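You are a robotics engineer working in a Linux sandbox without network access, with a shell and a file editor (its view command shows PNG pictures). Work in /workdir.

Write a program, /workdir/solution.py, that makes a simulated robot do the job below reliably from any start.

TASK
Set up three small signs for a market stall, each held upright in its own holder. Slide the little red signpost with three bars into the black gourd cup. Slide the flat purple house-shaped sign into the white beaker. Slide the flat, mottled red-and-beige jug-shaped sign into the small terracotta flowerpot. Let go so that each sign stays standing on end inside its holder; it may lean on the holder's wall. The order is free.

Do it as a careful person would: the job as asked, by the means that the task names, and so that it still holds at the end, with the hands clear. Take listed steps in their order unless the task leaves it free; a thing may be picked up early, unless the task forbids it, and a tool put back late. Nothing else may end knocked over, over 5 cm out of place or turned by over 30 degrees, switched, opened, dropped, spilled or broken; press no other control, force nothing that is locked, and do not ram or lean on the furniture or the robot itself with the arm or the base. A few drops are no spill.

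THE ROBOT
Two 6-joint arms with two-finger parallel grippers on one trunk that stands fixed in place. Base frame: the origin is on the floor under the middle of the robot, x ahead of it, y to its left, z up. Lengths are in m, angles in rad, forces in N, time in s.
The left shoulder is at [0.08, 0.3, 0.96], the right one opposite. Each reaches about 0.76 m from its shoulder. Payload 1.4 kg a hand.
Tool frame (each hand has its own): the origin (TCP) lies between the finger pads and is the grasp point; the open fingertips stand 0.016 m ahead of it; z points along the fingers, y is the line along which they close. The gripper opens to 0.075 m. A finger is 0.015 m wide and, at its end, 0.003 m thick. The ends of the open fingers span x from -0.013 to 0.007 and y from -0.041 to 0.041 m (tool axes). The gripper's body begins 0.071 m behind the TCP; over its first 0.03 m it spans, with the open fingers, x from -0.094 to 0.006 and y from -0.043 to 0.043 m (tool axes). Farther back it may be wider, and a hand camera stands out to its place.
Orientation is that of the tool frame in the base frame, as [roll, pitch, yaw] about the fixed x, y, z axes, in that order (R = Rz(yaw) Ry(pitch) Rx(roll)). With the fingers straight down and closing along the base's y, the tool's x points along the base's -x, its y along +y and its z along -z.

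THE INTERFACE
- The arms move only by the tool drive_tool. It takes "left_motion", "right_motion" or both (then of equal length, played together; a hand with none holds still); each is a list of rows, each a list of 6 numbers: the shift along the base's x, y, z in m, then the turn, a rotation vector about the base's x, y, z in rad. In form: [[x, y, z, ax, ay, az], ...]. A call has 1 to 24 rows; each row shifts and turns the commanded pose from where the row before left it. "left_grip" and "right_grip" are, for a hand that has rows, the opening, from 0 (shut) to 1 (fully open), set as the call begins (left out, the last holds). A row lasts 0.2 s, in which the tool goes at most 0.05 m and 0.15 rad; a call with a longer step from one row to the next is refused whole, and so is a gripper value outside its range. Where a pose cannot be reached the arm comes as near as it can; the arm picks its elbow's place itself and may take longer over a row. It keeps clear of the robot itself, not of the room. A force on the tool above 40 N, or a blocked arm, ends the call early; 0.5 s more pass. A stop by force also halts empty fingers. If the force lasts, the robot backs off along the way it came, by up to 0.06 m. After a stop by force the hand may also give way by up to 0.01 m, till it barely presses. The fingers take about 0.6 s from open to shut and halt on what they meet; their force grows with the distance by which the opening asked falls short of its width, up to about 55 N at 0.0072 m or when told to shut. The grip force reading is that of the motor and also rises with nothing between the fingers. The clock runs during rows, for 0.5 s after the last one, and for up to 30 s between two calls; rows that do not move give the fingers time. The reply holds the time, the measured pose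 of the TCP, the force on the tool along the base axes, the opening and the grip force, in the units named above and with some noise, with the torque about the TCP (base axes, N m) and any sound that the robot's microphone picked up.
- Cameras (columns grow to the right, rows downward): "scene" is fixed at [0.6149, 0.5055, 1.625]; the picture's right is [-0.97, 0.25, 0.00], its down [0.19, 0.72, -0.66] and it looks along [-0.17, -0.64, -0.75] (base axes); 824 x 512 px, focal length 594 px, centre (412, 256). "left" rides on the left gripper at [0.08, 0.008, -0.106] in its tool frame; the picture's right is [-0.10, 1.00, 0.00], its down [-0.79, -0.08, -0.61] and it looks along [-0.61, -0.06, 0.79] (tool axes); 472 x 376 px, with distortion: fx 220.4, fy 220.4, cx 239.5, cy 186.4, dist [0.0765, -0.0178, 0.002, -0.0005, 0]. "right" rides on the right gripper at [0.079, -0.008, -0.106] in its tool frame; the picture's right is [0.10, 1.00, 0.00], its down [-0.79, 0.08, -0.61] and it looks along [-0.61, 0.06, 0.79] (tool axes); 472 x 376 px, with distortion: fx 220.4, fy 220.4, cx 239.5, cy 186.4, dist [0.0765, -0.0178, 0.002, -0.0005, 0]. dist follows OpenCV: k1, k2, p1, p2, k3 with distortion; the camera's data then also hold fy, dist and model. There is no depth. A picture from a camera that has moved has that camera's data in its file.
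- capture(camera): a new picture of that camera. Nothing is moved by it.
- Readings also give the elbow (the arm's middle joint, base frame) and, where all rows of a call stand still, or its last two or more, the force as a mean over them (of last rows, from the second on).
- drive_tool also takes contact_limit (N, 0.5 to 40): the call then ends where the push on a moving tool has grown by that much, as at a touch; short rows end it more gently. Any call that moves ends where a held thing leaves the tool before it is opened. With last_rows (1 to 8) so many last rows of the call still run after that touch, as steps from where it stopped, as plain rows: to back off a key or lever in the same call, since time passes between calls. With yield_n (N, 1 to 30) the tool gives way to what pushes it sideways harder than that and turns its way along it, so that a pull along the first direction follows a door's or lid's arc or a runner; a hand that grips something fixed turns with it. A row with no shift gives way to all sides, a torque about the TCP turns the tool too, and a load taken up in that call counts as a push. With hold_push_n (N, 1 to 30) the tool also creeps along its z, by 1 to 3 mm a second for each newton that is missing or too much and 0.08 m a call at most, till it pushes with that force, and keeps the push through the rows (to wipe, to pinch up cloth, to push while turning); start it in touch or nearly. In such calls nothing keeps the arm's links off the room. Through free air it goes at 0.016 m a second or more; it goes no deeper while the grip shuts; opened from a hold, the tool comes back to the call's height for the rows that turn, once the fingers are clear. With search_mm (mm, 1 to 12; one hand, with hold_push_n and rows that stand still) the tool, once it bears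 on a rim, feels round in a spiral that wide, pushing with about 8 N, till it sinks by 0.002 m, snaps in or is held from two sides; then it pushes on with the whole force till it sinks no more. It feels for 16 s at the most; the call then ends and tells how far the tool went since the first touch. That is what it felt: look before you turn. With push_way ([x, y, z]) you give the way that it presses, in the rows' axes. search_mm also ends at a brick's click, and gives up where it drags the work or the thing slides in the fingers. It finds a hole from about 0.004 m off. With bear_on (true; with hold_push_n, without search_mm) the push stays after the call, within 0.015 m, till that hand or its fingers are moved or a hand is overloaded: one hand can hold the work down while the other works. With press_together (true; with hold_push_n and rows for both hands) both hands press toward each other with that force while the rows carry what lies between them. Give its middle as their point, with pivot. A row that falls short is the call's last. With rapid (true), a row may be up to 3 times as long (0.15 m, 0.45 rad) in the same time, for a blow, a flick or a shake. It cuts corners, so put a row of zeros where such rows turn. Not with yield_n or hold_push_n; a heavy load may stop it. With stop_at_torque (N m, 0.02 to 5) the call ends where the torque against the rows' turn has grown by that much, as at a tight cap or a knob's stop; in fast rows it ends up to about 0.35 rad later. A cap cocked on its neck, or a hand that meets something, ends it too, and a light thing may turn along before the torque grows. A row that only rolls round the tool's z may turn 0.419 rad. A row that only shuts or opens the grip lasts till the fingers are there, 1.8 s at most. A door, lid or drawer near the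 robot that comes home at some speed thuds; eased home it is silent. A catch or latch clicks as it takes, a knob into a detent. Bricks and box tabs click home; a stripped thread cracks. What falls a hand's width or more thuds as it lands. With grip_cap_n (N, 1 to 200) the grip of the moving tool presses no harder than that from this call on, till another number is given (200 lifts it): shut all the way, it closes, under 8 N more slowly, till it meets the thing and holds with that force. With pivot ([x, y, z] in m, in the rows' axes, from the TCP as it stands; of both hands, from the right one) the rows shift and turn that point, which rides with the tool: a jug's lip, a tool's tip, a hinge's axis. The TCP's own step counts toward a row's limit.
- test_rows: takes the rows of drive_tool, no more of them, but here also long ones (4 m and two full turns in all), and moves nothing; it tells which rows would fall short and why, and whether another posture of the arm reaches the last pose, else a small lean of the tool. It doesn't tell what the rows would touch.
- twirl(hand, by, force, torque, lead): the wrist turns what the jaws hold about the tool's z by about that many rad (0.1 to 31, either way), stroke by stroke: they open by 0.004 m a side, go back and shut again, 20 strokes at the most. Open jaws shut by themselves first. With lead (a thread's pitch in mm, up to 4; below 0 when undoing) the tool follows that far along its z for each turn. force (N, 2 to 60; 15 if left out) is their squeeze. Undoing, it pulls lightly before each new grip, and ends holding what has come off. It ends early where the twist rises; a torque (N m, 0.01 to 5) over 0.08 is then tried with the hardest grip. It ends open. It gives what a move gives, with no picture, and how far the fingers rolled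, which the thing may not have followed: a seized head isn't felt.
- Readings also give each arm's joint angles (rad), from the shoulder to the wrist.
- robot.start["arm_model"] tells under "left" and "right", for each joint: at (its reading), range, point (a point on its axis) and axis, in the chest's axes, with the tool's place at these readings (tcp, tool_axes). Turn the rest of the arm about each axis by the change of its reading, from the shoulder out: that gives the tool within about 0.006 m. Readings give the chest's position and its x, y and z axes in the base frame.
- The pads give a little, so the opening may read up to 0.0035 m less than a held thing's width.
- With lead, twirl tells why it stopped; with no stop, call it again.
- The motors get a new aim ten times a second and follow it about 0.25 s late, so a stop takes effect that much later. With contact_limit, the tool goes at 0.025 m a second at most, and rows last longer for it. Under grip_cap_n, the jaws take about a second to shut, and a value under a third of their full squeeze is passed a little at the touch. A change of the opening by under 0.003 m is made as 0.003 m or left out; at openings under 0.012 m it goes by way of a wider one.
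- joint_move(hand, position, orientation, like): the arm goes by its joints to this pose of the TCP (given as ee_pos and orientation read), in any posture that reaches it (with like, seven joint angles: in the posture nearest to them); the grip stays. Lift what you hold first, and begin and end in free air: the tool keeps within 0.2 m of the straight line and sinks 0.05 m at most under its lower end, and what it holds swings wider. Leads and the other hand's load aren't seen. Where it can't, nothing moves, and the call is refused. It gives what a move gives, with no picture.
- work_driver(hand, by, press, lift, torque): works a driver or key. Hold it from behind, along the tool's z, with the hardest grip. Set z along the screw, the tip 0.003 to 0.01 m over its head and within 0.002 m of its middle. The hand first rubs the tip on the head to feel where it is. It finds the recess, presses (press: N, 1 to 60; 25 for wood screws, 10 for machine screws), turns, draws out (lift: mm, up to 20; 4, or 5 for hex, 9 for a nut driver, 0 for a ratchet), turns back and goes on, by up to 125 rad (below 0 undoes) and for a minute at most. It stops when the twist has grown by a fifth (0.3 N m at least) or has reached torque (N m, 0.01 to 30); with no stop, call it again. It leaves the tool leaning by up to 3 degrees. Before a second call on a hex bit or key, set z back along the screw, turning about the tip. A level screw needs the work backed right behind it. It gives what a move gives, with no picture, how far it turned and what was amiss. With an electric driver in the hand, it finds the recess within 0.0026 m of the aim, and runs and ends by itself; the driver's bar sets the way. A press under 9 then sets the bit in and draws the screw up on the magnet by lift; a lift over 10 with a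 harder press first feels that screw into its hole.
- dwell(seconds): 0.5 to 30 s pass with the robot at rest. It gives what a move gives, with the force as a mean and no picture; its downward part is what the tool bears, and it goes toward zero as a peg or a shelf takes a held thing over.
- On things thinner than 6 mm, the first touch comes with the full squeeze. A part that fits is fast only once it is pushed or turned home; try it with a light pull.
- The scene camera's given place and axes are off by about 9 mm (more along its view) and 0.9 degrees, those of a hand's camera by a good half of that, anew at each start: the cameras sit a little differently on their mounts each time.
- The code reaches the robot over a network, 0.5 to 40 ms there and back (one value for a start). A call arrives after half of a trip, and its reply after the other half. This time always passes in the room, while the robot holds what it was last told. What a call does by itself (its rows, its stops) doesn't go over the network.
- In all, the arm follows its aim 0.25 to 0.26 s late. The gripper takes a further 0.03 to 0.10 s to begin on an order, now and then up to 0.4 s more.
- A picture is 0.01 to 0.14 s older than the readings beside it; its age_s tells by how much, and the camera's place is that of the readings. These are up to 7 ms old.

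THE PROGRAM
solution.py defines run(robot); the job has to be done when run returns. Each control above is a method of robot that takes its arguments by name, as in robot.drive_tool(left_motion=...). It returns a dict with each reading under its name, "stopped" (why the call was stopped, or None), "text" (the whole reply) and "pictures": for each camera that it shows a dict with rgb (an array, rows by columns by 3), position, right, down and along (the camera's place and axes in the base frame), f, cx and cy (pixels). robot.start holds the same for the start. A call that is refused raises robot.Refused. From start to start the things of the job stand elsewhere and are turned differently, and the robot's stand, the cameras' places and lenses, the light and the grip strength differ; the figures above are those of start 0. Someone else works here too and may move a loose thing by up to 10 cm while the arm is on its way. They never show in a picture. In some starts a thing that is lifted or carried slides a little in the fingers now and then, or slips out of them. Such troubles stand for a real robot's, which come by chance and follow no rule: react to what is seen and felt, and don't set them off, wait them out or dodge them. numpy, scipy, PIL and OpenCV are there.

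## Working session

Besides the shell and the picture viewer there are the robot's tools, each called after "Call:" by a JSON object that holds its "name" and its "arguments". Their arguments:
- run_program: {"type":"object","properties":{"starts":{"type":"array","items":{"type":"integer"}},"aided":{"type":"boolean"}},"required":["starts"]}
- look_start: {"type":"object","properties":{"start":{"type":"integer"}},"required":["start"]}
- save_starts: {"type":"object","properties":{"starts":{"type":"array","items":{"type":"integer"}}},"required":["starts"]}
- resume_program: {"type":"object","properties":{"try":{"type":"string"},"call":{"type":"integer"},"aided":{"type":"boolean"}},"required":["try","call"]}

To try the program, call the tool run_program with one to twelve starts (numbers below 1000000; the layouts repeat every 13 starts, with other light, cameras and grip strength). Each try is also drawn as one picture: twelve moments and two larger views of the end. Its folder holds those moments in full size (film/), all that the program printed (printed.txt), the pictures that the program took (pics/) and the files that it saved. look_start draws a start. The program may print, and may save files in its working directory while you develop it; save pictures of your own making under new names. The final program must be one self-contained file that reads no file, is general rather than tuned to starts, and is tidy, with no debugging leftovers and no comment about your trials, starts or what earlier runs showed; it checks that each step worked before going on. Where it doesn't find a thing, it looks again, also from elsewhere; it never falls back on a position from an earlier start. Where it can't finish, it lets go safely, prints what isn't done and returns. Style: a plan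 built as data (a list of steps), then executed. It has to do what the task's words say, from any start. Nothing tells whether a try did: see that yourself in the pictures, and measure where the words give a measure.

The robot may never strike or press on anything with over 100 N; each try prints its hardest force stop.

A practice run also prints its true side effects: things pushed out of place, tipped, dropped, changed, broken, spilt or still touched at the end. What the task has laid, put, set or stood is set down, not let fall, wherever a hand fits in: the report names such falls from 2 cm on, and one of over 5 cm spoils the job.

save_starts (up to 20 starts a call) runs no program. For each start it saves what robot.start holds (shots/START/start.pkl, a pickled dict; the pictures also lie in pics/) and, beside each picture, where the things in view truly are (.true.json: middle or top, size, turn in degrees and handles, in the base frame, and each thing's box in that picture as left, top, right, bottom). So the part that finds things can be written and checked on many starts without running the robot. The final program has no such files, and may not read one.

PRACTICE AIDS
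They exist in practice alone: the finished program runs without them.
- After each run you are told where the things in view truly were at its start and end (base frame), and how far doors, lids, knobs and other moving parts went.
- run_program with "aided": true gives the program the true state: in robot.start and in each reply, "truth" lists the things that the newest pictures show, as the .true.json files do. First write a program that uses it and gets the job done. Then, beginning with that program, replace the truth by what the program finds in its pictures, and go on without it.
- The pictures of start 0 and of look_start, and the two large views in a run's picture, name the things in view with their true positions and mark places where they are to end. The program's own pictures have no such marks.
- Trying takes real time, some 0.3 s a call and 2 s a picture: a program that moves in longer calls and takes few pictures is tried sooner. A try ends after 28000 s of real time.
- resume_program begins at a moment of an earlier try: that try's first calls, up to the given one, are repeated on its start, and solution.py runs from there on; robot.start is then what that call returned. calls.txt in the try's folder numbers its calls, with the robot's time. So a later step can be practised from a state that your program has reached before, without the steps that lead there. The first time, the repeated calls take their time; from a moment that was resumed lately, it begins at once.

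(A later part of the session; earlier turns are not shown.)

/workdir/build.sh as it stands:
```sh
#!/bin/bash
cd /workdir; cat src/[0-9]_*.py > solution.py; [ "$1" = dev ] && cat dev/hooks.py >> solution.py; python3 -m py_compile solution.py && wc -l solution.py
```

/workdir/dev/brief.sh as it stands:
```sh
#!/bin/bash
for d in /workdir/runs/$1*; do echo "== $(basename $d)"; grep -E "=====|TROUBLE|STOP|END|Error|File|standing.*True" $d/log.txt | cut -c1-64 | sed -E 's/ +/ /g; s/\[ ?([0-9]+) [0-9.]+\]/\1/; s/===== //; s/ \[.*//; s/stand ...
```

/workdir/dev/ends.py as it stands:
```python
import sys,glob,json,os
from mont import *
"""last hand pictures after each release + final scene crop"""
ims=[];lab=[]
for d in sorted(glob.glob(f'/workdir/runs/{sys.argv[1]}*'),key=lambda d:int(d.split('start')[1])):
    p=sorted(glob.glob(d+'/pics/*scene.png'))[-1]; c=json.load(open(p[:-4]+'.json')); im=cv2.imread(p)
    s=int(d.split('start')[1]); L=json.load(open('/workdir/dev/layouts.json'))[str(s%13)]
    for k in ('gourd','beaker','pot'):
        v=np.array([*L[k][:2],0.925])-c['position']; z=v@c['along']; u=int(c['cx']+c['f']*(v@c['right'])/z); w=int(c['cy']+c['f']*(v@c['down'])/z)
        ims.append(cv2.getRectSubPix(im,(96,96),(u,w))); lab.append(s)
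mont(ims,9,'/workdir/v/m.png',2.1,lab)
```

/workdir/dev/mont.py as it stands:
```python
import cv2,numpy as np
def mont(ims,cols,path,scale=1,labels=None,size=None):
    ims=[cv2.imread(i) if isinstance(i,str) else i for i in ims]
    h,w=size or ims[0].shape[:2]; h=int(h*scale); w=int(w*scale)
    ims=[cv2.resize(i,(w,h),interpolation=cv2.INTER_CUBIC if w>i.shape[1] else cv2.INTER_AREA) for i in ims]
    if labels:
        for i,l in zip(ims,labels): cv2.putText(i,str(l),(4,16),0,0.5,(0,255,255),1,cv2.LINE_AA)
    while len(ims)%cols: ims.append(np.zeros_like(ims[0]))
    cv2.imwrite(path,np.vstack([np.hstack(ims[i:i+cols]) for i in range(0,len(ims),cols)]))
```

```bash
cd /workdir; sed -n 41,75p runs/016_start112/log.txt | cut -c1-240; grep -n "s:gourd" runs/016_start112/log.txt | sed -E 's/.*(s:gourd [0-9.\/]+ e[0-9.]+).*/\1/' | tr '\n' ';' | cut -c1-900
```

```text
[ 30  68.6] glide l [ 2.9 -0.2 -2.6] [ 0.  -0.2  0.3] F [-7.6, 1.3, 1.5]
[ 31  69.5] glide l [ 2.6 -0.  -2.5] [ 0.3 -0.3  0.2] F [-4.9, 1.1, 2.8]
[ 32  70.5] glide l [ 2.8  0.5 -2.4] [ 0.3 -0.9  0.2] F [-10.1, 2.1, 2.9]
[ 33  71.4] glide l [ 2.8  0.4 -1.7] [ 0.8 -1.1  0.1] F [0.3, 0.5, 5.3]
[ 33  71.4] TROUBLE the left hand is blocked
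[ 35  73.0] glide l [-0.8 -0.3  7.9] [-0.8  0.4 -0.1] F [-2.0, 1.6, -1.3]
[ 36  74.6] glide l [-5.2 -0.   2.4] [-0.9  1.7 -0.3] F [6.7, -2.2, 0.7]
[ 36  74.6] path left 1 to [ 31.  33. 108.]
[ 38  79.6] look s:pot 2.6/0.8 e0.93 p0.92 | s:jug 4.2/1.7 e1.00 p0.88 | s:gourd 16.4/0.7 e0.92 p0.83 | s:post 5.5/1.4 e0.95 p0.96 v12 | s:post@ 30.7/179.7 e0.82 p0.96 v-6 | s:beaker 5.2/0.0 e0.87 p0.58 | s:house 2.0/1.2 e1.00 p0.95
[ 38  79.6] PLAN pick post left [ 0.  82.7 13.2] tilt-24 cam-1 ; pass post right [ 7.5 33.2  0. ] a60 at[57.1  1.6 98.7] ; pass post left [ 2.9 85.9  0. ] a-26 at[ 56.8  -1.1 100.7] ; insert post left yaw330 ; pick house right [ 0.  37.8 13
[ 38  79.6] ===== pick post left [ 0.  82.7 13.2] tilt-24 cam-1
[ 40  84.3] look s:gourd 16.2/0.7 e0.92 p0.83 | s:beaker 5.3/0.0 e0.87 p0.58 | s:pot 3.1/0.8 e0.93 p0.92 | s:post 5.2/1.4 e0.95 p0.96 v12 | s:post@ 31.8/179.6 e0.82 p0.96 v-6 | s:house 2.2/1.1 e1.00 p0.95 | s:jug 3.9/1.5 e1.00 p0.88 | s:pot
[ 40  84.3] path left 1 to [52.4  4.2 92.1]
[ 43  89.7] look s:pot 1.5/0.9 e0.93 p0.92 | s:jug 4.3/1.2 e1.00 p0.88 | s:gourd 19.4/1.0 e0.88 p0.84 | s:post 4.1/1.4 e0.95 p0.96 v12 | s:post@ 32.0/179.6 e0.79 p0.96 v-6 | s:beaker 5.4/0.1 e0.87 p0.59 | s:house 2.8/1.2 e1.00 p0.95 | l:pos
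[ 44  91.9] glide l [-1.2 -0.4 -0.7] [0.1 0.1 0. ] F [-8.3, 2.2, -1.2]
[ 45  91.9] look l:post 4.1/0.7 e0.86 p0.95 v10 | l:post@ 30.9/179.6 e0.79 p0.95 v-10 | l:gourd 0.7/0.2 e0.54 p0.81!
[ 46  93.8] glide l [ 0.  -0.1  0.1] [ 0.   0.1 -0. ] F [-7.9, 2.8, -2.2]
[ 47  93.8] look l:post 2.4/0.6 e0.90 p0.94 v5 | l:post@ 31.9/179.9 e0.78 p0.94 v-10 | l:gourd 1.0/0.3 e0.50 p0.84!
[ 48  95.3] glide l [-1.2 -0.5 -3.1] [ 0.1  0.4 -0.3] F [8.2, -1.2, 0.0]
[ 49  95.3] look l:post 0.8/0.3 e0.91 p0.94 v5 | l:post@ 32.4/179.7 e0.76 p0.94 v-10 | l:gourd 0.4/0.1 e0.65 p0.83
[ 50  96.8] glide l [-0.2  0.6 -6. ] [0.2 0.4 0.1] F [-0.2, 1.8, 4.4]
[ 51  97.7] glide l [-0.2  0.4 -5.9] [0.4 0.4 0.1] F [1.5, 1.5, 5.1]
[ 52 100.0] pinch left 51.4 27.6 F [-5.9, 1.2, 2.5]
[ 52 100.0] grasp post left tcp in sign [ 0.2 80.1 16.9]
[ 53 100.9] glide l [1.2 1.4 7.6] [-0.3 -0.5  0. ] F [-8.3, 2.6, 0.6]
[ 54 102.5] glide l [ 0.4 -0.1  4.8] [-0.8 -0.3 -0.1] F [6.2, -2.7, 0.5]
[ 55 102.5] look l:post 3.0/1.8 e0.91 p0.95 v6 | l:gourd 2.9/1.6 e0.57 p0.80!
[ 55 102.5] ===== pass post right [ 7.5 33.2  0. ] a60 at[57.1  1.6 98.7]
[ 55 102.5] path left 3 to [57.5  5.7 98.7]
[ 57 108.4] path right 3 to [54.4 -2.7 98.9]
[ 61 114.5] look l:post 0.5/0.6 e0.85 p0.93 v3 | l:gourd 4.8/0.6 e0.88 p0.77 | l:house 5.6/0.8 e0.98 p0.95 | l:beaker 1.2/1.3 e0.92 p0.64 | r:post 7.4/3.0 e0.65 p0.78 v7 | r:beaker 12.2/4.6 e0.82 p0.93 | r:gourd 3.2/2.2 e0.78 p0.74 | r:post
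[ 62 117.0] glide r [-1.1  0.8  1.6] [ 0.2 -0.6  0.3] F [6.1, 1.9, -2.7]
[ 63 118.2] glide r [ 0.6 -0.1 -2.2] [-0.2  0.5  0.2] F [-4.3, -2.7, 1.5]
[ 64 118.2] look r:post 5.1/0.4 e0.85 p0.68 v9 | r:gourd 0.9/2.5 e0.70 p0.73 | r:beaker 2.7/1.4 e0.78 p0.95
[ 65 119.9] glide r [-0.  -0.6  1.6] [ 0.2 -0.1  0.3] F [-4.2, -2.0, 1.7]
s:gourd 23.8/1.4 e0.94;s:gourd 24.6/0.9 e0.94;s:gourd 21.5/1.0 e0.93;s:gourd 20.1/1.0 e0.91;s:gourd 21.7/1.1 e0.90;s:gourd 17.4/0.7 e0.93;s:gourd 16.7/0.7 e0.92;s:gourd 18.9/1.0 e0.88;s:gourd 16.4/0.7 e0.92;s:gourd 16.1/0.6 e0.91;s:gourd 19.4/1.0 e0.88;s:gourd 17.0/0.7 e0.92;s:gourd 14.0/0.6 e0.89;s:gourd 15.5/0.2 e0.94;s:gourd 19.4/0.3 e0.90;s:gourd 15.6/0.6 e0.92;s:gourd 18.8/0.3 e0.93;s:gourd 15.8/0.2 e0.91;s:gourd 15.0/0.2 e0.90;s:gourd 15.3/0.2 e0.92;s:gourd 14.7/0.2 e0.90;s:gourd 15.4/0.2 e0.94;s:gourd 14.7/0.1 e0.92;s:gourd 11.4/0.4 e0.87;s:gourd 15.9/0.2 e0.91;s:gourd 14.6/0.1 e0.94;s:gourd 15.3/0.1 e0.92;s:gourd 9.5/0.6 e0.92;s:gourd 14.1/0.2 e0.92;s:gourd 14.7/0.2 e0.93;
```

```bash
cd /workdir; ./build.sh dev; awk 'length>104' src/*.py | head
```

```text
1905 solution.py
```

Call:
{"name": "run_program", "arguments": {"starts": [151,203,208,216,218,223]}}

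```text
start 151: the program ran to its end; ended at 413 s after 284 calls; force stops 0; side effects: none; picture: runs/017_start151/film.png
truly, at the start (base frame, m): signpost magnet middle [0.54, 0.0, 0.863], turned 0.0 degrees; mate gourd top [0.646, 0.022, 0.864], turned 13.0 degrees; house magnet middle [0.54, -0.127, 0.863], turned 0.0 degrees; jug magnet middle [0.54, 0.132, 0.863], turned 0.0 degrees; small pot top [0.63, 0.271, 0.865], turned -20.0 degrees; seedling pot middle [0.63, 0.271, 0.9], turned -20.0 degrees; wine-stained beaker middle [0.639, -0.138, 0.9], turned -106.0 degrees; walnut middle [0.753, -0.24, 0.879], turned 174.0 degrees; wine cork middle [0.753, 0.291, 0.885], turned 79.0 degrees; wine cork middle [0.754, 0.239, 0.885], turned 68.0 degrees; walnut middle [0.751, -0.19, 0.879], turned -65.0 degrees; wine cork middle [0.754, 0.19, 0.885], turned -10.0 degrees; mate gourd middle [0.646, 0.022, 0.904], turned 13.0 degrees; walnut middle [0.752, -0.14, 0.879], turned 122.0 degrees; cork tray middle [0.778, 0.24, 0.87], turned -90.0 degrees; walnut dish middle [0.778, -0.19, 0.869], turned -90.0 degrees
truly, at the end (base frame, m): signpost magnet middle [0.646, 0.02, 0.909], turned 149.0 degrees; mate gourd top [0.646, 0.022, 0.864], turned 13.0 degrees; house magnet middle [0.64, -0.135, 0.906], turned 2.0 degrees; stained cup top [0.641, -0.137, 0.864], turned -106.0 degrees; jug magnet middle [0.63, 0.27, 0.926], turned -2.0 degrees; small pot top [0.629, 0.271, 0.865], turned -20.0 degrees; seedling pot middle [0.629, 0.271, 0.9], turned -20.0 degrees; wine-stained beaker middle [0.641, -0.137, 0.9], turned -106.0 degrees
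Planning again: cannot see the jug sign in the terracotta flowerpot.
Planning again: no room for the left hand on the purple house sign.

start 203: the program ran to its end; ended at 489 s after 336 calls; force stops 0; side effects: none; picture: runs/017_start203/film.png
truly, at the start (base frame, m): signpost magnet middle [0.54, 0.0, 0.863], turned 0.0 degrees; mate gourd top [0.646, 0.022, 0.864], turned 13.0 degrees; house magnet middle [0.54, -0.127, 0.863], turned 0.0 degrees; jug magnet middle [0.54, 0.132, 0.863], turned 0.0 degrees; small pot top [0.63, 0.271, 0.865], turned -20.0 degrees; seedling pot middle [0.63, 0.271, 0.9], turned -20.0 degrees; wine-stained beaker middle [0.639, -0.138, 0.9], turned -106.0 degrees; walnut middle [0.753, -0.24, 0.879], turned 174.0 degrees; wine cork middle [0.753, 0.291, 0.885], turned 79.0 degrees; wine cork middle [0.754, 0.239, 0.885], turned 68.0 degrees; walnut middle [0.751, -0.19, 0.879], turned -65.0 degrees; wine cork middle [0.754, 0.19, 0.885], turned -10.0 degrees; mate gourd middle [0.646, 0.022, 0.904], turned 13.0 degrees; walnut middle [0.752, -0.14, 0.879], turned 122.0 degrees; cork tray middle [0.778, 0.24, 0.87], turned -90.0 degrees; walnut dish middle [0.778, -0.19, 0.869], turned -90.0 degrees
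truly, at the end (base frame, m): signpost magnet middle [0.649, 0.022, 0.909], turned 150.0 degrees; mate gourd top [0.646, 0.022, 0.864], turned 13.0 degrees; house magnet middle [0.64, -0.136, 0.906], turned 1.0 degrees; stained cup top [0.64, -0.137, 0.864], turned -107.0 degrees; jug magnet middle [0.63, 0.27, 0.926], turned 151.0 degrees; small pot top [0.63, 0.271, 0.865], turned -20.0 degrees; seedling pot middle [0.63, 0.271, 0.9], turned -20.0 degrees; wine-stained beaker middle [0.64, -0.137, 0.9], turned -107.0 degrees
Planning again: the jug sign has moved.
Planning again: cannot see the jug sign.
Planning again: cannot see the jug sign.

start 208: the program ran to its end; ended at 374 s after 256 calls; force stops 0; side effects: none; picture: runs/017_start208/film.png
truly, at the start (base frame, m): signpost magnet middle [0.54, -0.05, 0.863], turned 0.0 degrees; mate gourd top [0.635, -0.032, 0.864], turned 12.0 degrees; house magnet middle [0.54, -0.177, 0.863], turned 0.0 degrees; jug magnet middle [0.54, 0.082, 0.863], turned 0.0 degrees; wine-stained beaker middle [0.592, -0.29, 0.9], turned -12.0 degrees; seedling pot middle [0.643, 0.146, 0.9], turned -99.0 degrees; walnut middle [0.753, -0.29, 0.879], turned 174.0 degrees; mate gourd middle [0.635, -0.032, 0.904], turned 12.0 degrees; crown cap middle [0.753, 0.341, 0.867], turned 113.0 degrees; walnut middle [0.751, -0.24, 0.879], turned -65.0 degrees; wine cork middle [0.753, 0.241, 0.885], turned 79.0 degrees; crown cap middle [0.755, 0.39, 0.867], turned 162.0 degrees; walnut middle [0.752, -0.19, 0.879], turned 122.0 degrees; wine cork middle [0.754, 0.189, 0.885], turned 68.0 degrees; crown cap middle [0.754, 0.438, 0.867], turned -125.0 degrees; walnut dish middle [0.778, -0.24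, 0.869], turned -90.0 degrees
truly, at the end (base frame, m): signpost magnet middle [0.635, -0.031, 0.909], turned 30.0 degrees; mate gourd top [0.635, -0.032, 0.864], turned 12.0 degrees; house magnet middle [0.593, -0.29, 0.907], turned 180.0 degrees; stained cup top [0.592, -0.29, 0.864], turned -12.0 degrees; jug magnet middle [0.643, 0.145, 0.925], turned 149.0 degrees; small pot top [0.645, 0.145, 0.865], turned -98.0 degrees; wine-stained beaker middle [0.592, -0.29, 0.9], turned -12.0 degrees; seedling pot middle [0.645, 0.145, 0.9], turned -98.0 degrees

start 216: the program ran to its end; ended at 400 s after 273 calls; force stops 0; side effects: none; picture: runs/017_start216/film.png
truly, at the start (base frame, m): signpost magnet middle [0.54, 0.0, 0.863], turned 0.0 degrees; mate gourd top [0.646, 0.022, 0.864], turned 13.0 degrees; house magnet middle [0.54, -0.127, 0.863], turned 0.0 degrees; jug magnet middle [0.54, 0.132, 0.863], turned 0.0 degrees; small pot top [0.63, 0.271, 0.865], turned -20.0 degrees; seedling pot middle [0.63, 0.271, 0.9], turned -20.0 degrees; wine-stained beaker middle [0.639, -0.138, 0.9], turned -106.0 degrees; wine cork middle [0.753, 0.291, 0.885], turned 79.0 degrees; wine cork middle [0.754, 0.239, 0.885], turned 68.0 degrees; walnut middle [0.751, -0.19, 0.879], turned -65.0 degrees; crown cap middle [0.753, 0.391, 0.867], turned 113.0 degrees; mate gourd middle [0.646, 0.022, 0.904], turned 13.0 degrees; wine cork middle [0.754, 0.19, 0.885], turned -10.0 degrees; crown cap middle [0.755, 0.44, 0.867], turned 162.0 degrees; walnut middle [0.752, -0.14, 0.879], turned 122.0 degrees; cork tray middle [0.778, 0.24, 0.87], turned -90.0 degrees
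truly, at the end (base frame, m): signpost magnet middle [0.644, 0.022, 0.909], turned 149.0 degrees; mate gourd top [0.646, 0.022, 0.864], turned 14.0 degrees; house magnet middle [0.64, -0.135, 0.907], turned 1.0 degrees; stained cup top [0.64, -0.138, 0.864], turned -107.0 degrees; jug magnet middle [0.63, 0.271, 0.926], turned 151.0 degrees; small pot top [0.63, 0.271, 0.865], turned -20.0 degrees; seedling pot middle [0.63, 0.271, 0.9], turned -20.0 degrees; wine-stained beaker middle [0.64, -0.138, 0.9], turned -107.0 degrees

start 218: the program ran to its end; ended at 382 s after 255 calls; force stops 0; side effects: none; picture: runs/017_start218/film.png
truly, at the start (base frame, m): signpost magnet middle [0.54, -0.15, 0.863], turned 0.0 degrees; house magnet middle [0.54, -0.277, 0.863], turned 0.0 degrees; jug magnet middle [0.54, -0.018, 0.863], turned 0.0 degrees; small pot top [0.595, 0.078, 0.865], turned 179.0 degrees; wine-stained beaker middle [0.648, -0.342, 0.9], turned -110.0 degrees; mate gourd middle [0.637, -0.149, 0.904], turned -66.0 degrees; seedling pot middle [0.595, 0.078, 0.9], turned 179.0 degrees; walnut middle [0.752, -0.29, 0.879], turned 122.0 degrees; walnut middle [0.751, -0.34, 0.879], turned -65.0 degrees; walnut middle [0.753, -0.39, 0.879], turned 174.0 degrees; cap tin middle [0.778, 0.29, 0.868], turned -90.0 degrees; walnut dish middle [0.778, -0.34, 0.869], turned -90.0 degrees; wine cork middle [0.753, 0.141, 0.885], turned 79.0 degrees; orange half middle [0.774, -0.167, 0.88], turned -10.0 degrees; open sauce bottle middle [0.758, 0.45, 0.985], turned -13.0 degrees; walnut middle [0.804, -0.29, 0.879], turned -48.0 degrees
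truly, at the end (base frame, m): signpost magnet middle [0.637, -0.148, 0.909], turned 16.0 degrees; mate gourd top [0.637, -0.149, 0.864], turned -66.0 degrees; house magnet middle [0.649, -0.342, 0.906], turned 0.0 degrees; stained cup top [0.648, -0.342, 0.864], turned -110.0 degrees; jug magnet middle [0.594, 0.078, 0.92], turned -1.0 degrees; small pot top [0.595, 0.078, 0.865], turned 179.0 degrees; wine-stained beaker middle [0.648, -0.342, 0.9], turned -110.0 degrees; mate gourd middle [0.637, -0.149, 0.904], turned -66.0 degrees; seedling pot middle [0.595, 0.078, 0.9], turned 179.0 degrees

start 223: the program ran to its end; ended at 401 s after 277 calls; force stops 0; side effects: none; picture: runs/017_start223/film.png
truly, at the start (base frame, m): signpost magnet middle [0.44, -0.1, 0.863], turned 0.0 degrees; mate gourd top [0.562, -0.062, 0.864], turned 85.0 degrees; house magnet middle [0.44, -0.227, 0.863], turned 0.0 degrees; jug magnet middle [0.44, 0.032, 0.863], turned 0.0 degrees; small pot top [0.559, 0.097, 0.865], turned 83.0 degrees; wine-stained beaker middle [0.546, -0.226, 0.9], turned -114.0 degrees; walnut middle [0.651, -0.29, 0.879], turned -65.0 degrees; walnut middle [0.653, -0.34, 0.879], turned 174.0 degrees; walnut middle [0.652, -0.24, 0.879], turned 122.0 degrees; seedling pot middle [0.559, 0.097, 0.9], turned 83.0 degrees; walnut dish middle [0.678, -0.29, 0.869], turned -90.0 degrees; cap tin middle [0.678, 0.34, 0.868], turned -90.0 degrees; mate gourd middle [0.562, -0.062, 0.904], turned 85.0 degrees; walnut middle [0.704, -0.289, 0.879], turned 25.0 degrees; walnut middle [0.703, -0.341, 0.879], turned -47.0 degrees; walnut middle [0.704, -0.24, 0.879], turned -48.0 degrees
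truly, at the end (base frame, m): signpost magnet middle [0.564, -0.062, 0.909], turned -29.0 degrees; mate gourd top [0.562, -0.062, 0.864], turned 85.0 degrees; house magnet middle [0.545, -0.226, 0.906], turned 2.0 degrees; stained cup top [0.546, -0.226, 0.864], turned -114.0 degrees; jug magnet middle [0.564, 0.095, 0.924], turned 46.0 degrees; small pot top [0.564, 0.095, 0.865], turned 86.0 degrees; wine-stained beaker middle [0.546, -0.226, 0.9], turned -114.0 degrees; walnut middle [0.653, -0.34, 0.879], turned 174.0 degrees; walnut middle [0.651, -0.29, 0.879], turned -65.0 degrees; seedling pot middle [0.564, 0.095, 0.9], turned 86.0 degrees; walnut middle [0.652, -0.24, 0.879], turned 122.0 degrees; mate gourd middle [0.562, -0.062, 0.904], turned 85.0 degrees; crown cap middle [0.655, 0.34, 0.867], turned 162.0 degrees; open sauce bottle middle [0.658, 0.5, 0.985], turned -13.0 degrees; crown cap middle [0.654, 0.388, 0.867], turned -125.0 degrees; walnut dish middle [0.678, -0.29, 0.869], turned -90.0 degrees
Planning again: the jug sign has moved.
Planning again: the right arm was stopped: stopped in row 4 (right hand): the held thing left the tool; the commanded pose is now the measured one.
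```

```bash
cd /workdir; dev/brief.sh 017; python3 dev/ends.py 017
```

```text
== 017_start151
7 !! the black gourd cup has moved;13 pick jug left;30 pass jug right;48 pass jug left;68 insert jug left yaw0;97 !! cannot see the jug sign in the terracotta fl;102 OK;102 pick post left;120 pass post right;135 pass post left;153 insert post left yaw150;185 OK;185 pick house right;199 pass house left;205 !! no room for the left hand on the purple hous;210 pass house left;228 pass house right;251 insert house right yaw0;280 OK;284 END 833 s real;
== 017_start203
7 !! the black gourd cup has moved;13 pick jug left;17 !! the jug sign has moved;19 !! the jug sign has moved;19 pick post left;37 pass post right;55 pass post left;75 insert post left yaw150;111 OK;111 pick house right;125 pass house left;142 pass house right;161 insert house right yaw0;193 OK;197 drag jug left dir[ 7. -0.6 -7.1] cam-0.7 way[;216 drag jug left dir[ 5.5 -1.6 -8.2] cam-0.6 way[;234 pick jug left;252 !! cannot see the jug sign;255 pass jug right;266 !! cannot see the jug sign;271 pass jug right;286 pass jug left;303 insert jug left yaw150;331 OK;336 END 947 s real;
== 017_start208
7 !! the white beaker has moved;13 pick house right;26 pass house left;44 pass house right;62 insert house right yaw180;91 OK;91 pick jug left;106 pass jug right;122 pass jug left;140 insert jug left yaw150;171 OK;171 pick post right;189 pass post left;204 pass post right;222 insert post right yaw30;252 OK;256 END 776 s real;
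== 017_start216
7 !! the black gourd cup has moved;13 pick jug left;29 pass jug right;45 pass jug left;64 insert jug left yaw150;94 OK;94 pick post left;113 pass post right;132 pass post left;154 insert post left yaw150;186 OK;186 pick house right;202 pass house left;218 pass house right;240 insert house right yaw0;269 OK;273 END 829 s real;
== 017_start218
13 pick jug right;29 pass jug left;47 insert jug left yaw0;77 OK;77 pick house right;91 pass house left;110 pass house right;131 insert house right yaw0;160 OK;160 pick post right;177 pass post left;199 pass post right;219 insert post right yaw15;251 OK;255 END 746 s real;
== 017_start223
13 pick jug right;17 !! the jug sign has moved;19 !! the jug sign has moved;19 pick post right;36 STOP clock: 75.8;36 !! the right arm was stopped: stopped in row 4 ;40 pick post right;56 pass post left;76 insert post left yaw330;106 OK;106 pick house right;121 pass house left;142 pass house right;161 insert house right yaw0;190 OK;194 drag jug left dir[ 2.7 -5.8 -7.7] cam-0.6 way[;212 pick jug left;228 pass jug right;246 insert jug right yaw45;273 OK;277 END 771 s real;
```

View /workdir/v/m.png

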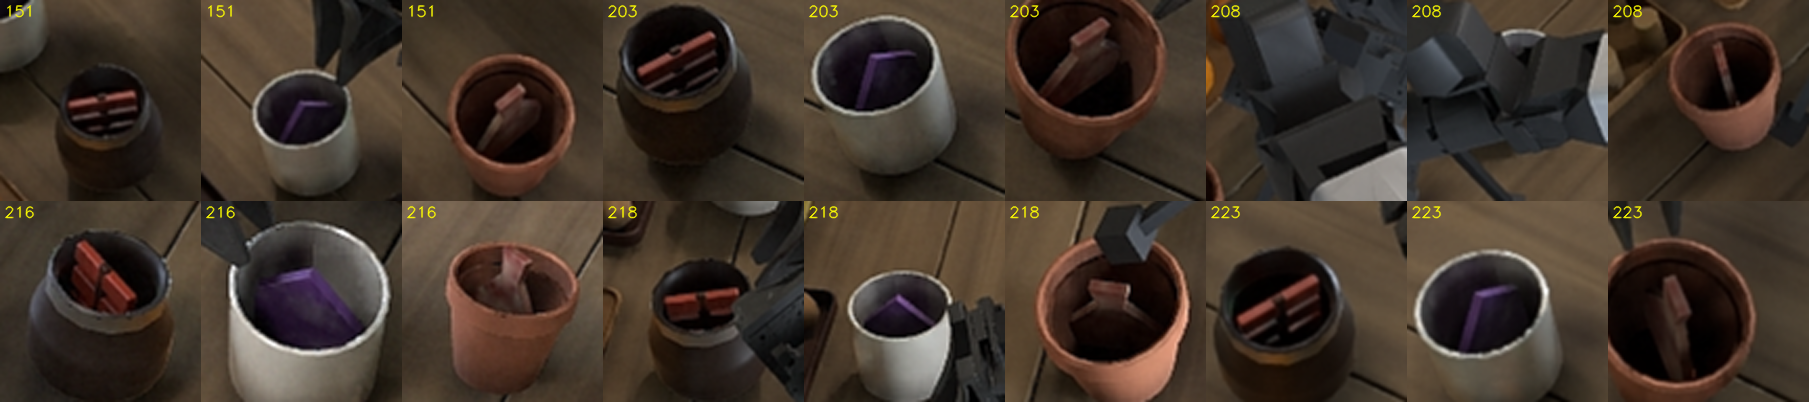

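```bash
cd /workdir; ./build.sh; grep -nE "open\(|pickle|imwrite|print\(|truth|TODO|debug" solution.py; python3 -m pyflakes solution.py 2>&1 | head
```

```text
1813 solution.py
1403:    def open(self, hand, opening):
1554:        self.open(hand, FULL_OPENING)
1620:        self.open(hand, opening)
1669:        self.open(hand, loose(hold.width))
1685:        self.open(giver, loose(given.width))
1700:        self.open(watcher, FULL_OPENING)
1735:        self.open(hand, loose(self.world.openings[hand]))
1746:                self.open(hand, loose(world.openings[hand]))
1796:                print(f"Planning again: {trouble}.")
1813:        print(f"Not done: the {sign.name} does not stand in the {JOBS[sign].name}.")
python3.13: No module named pyflakes
```

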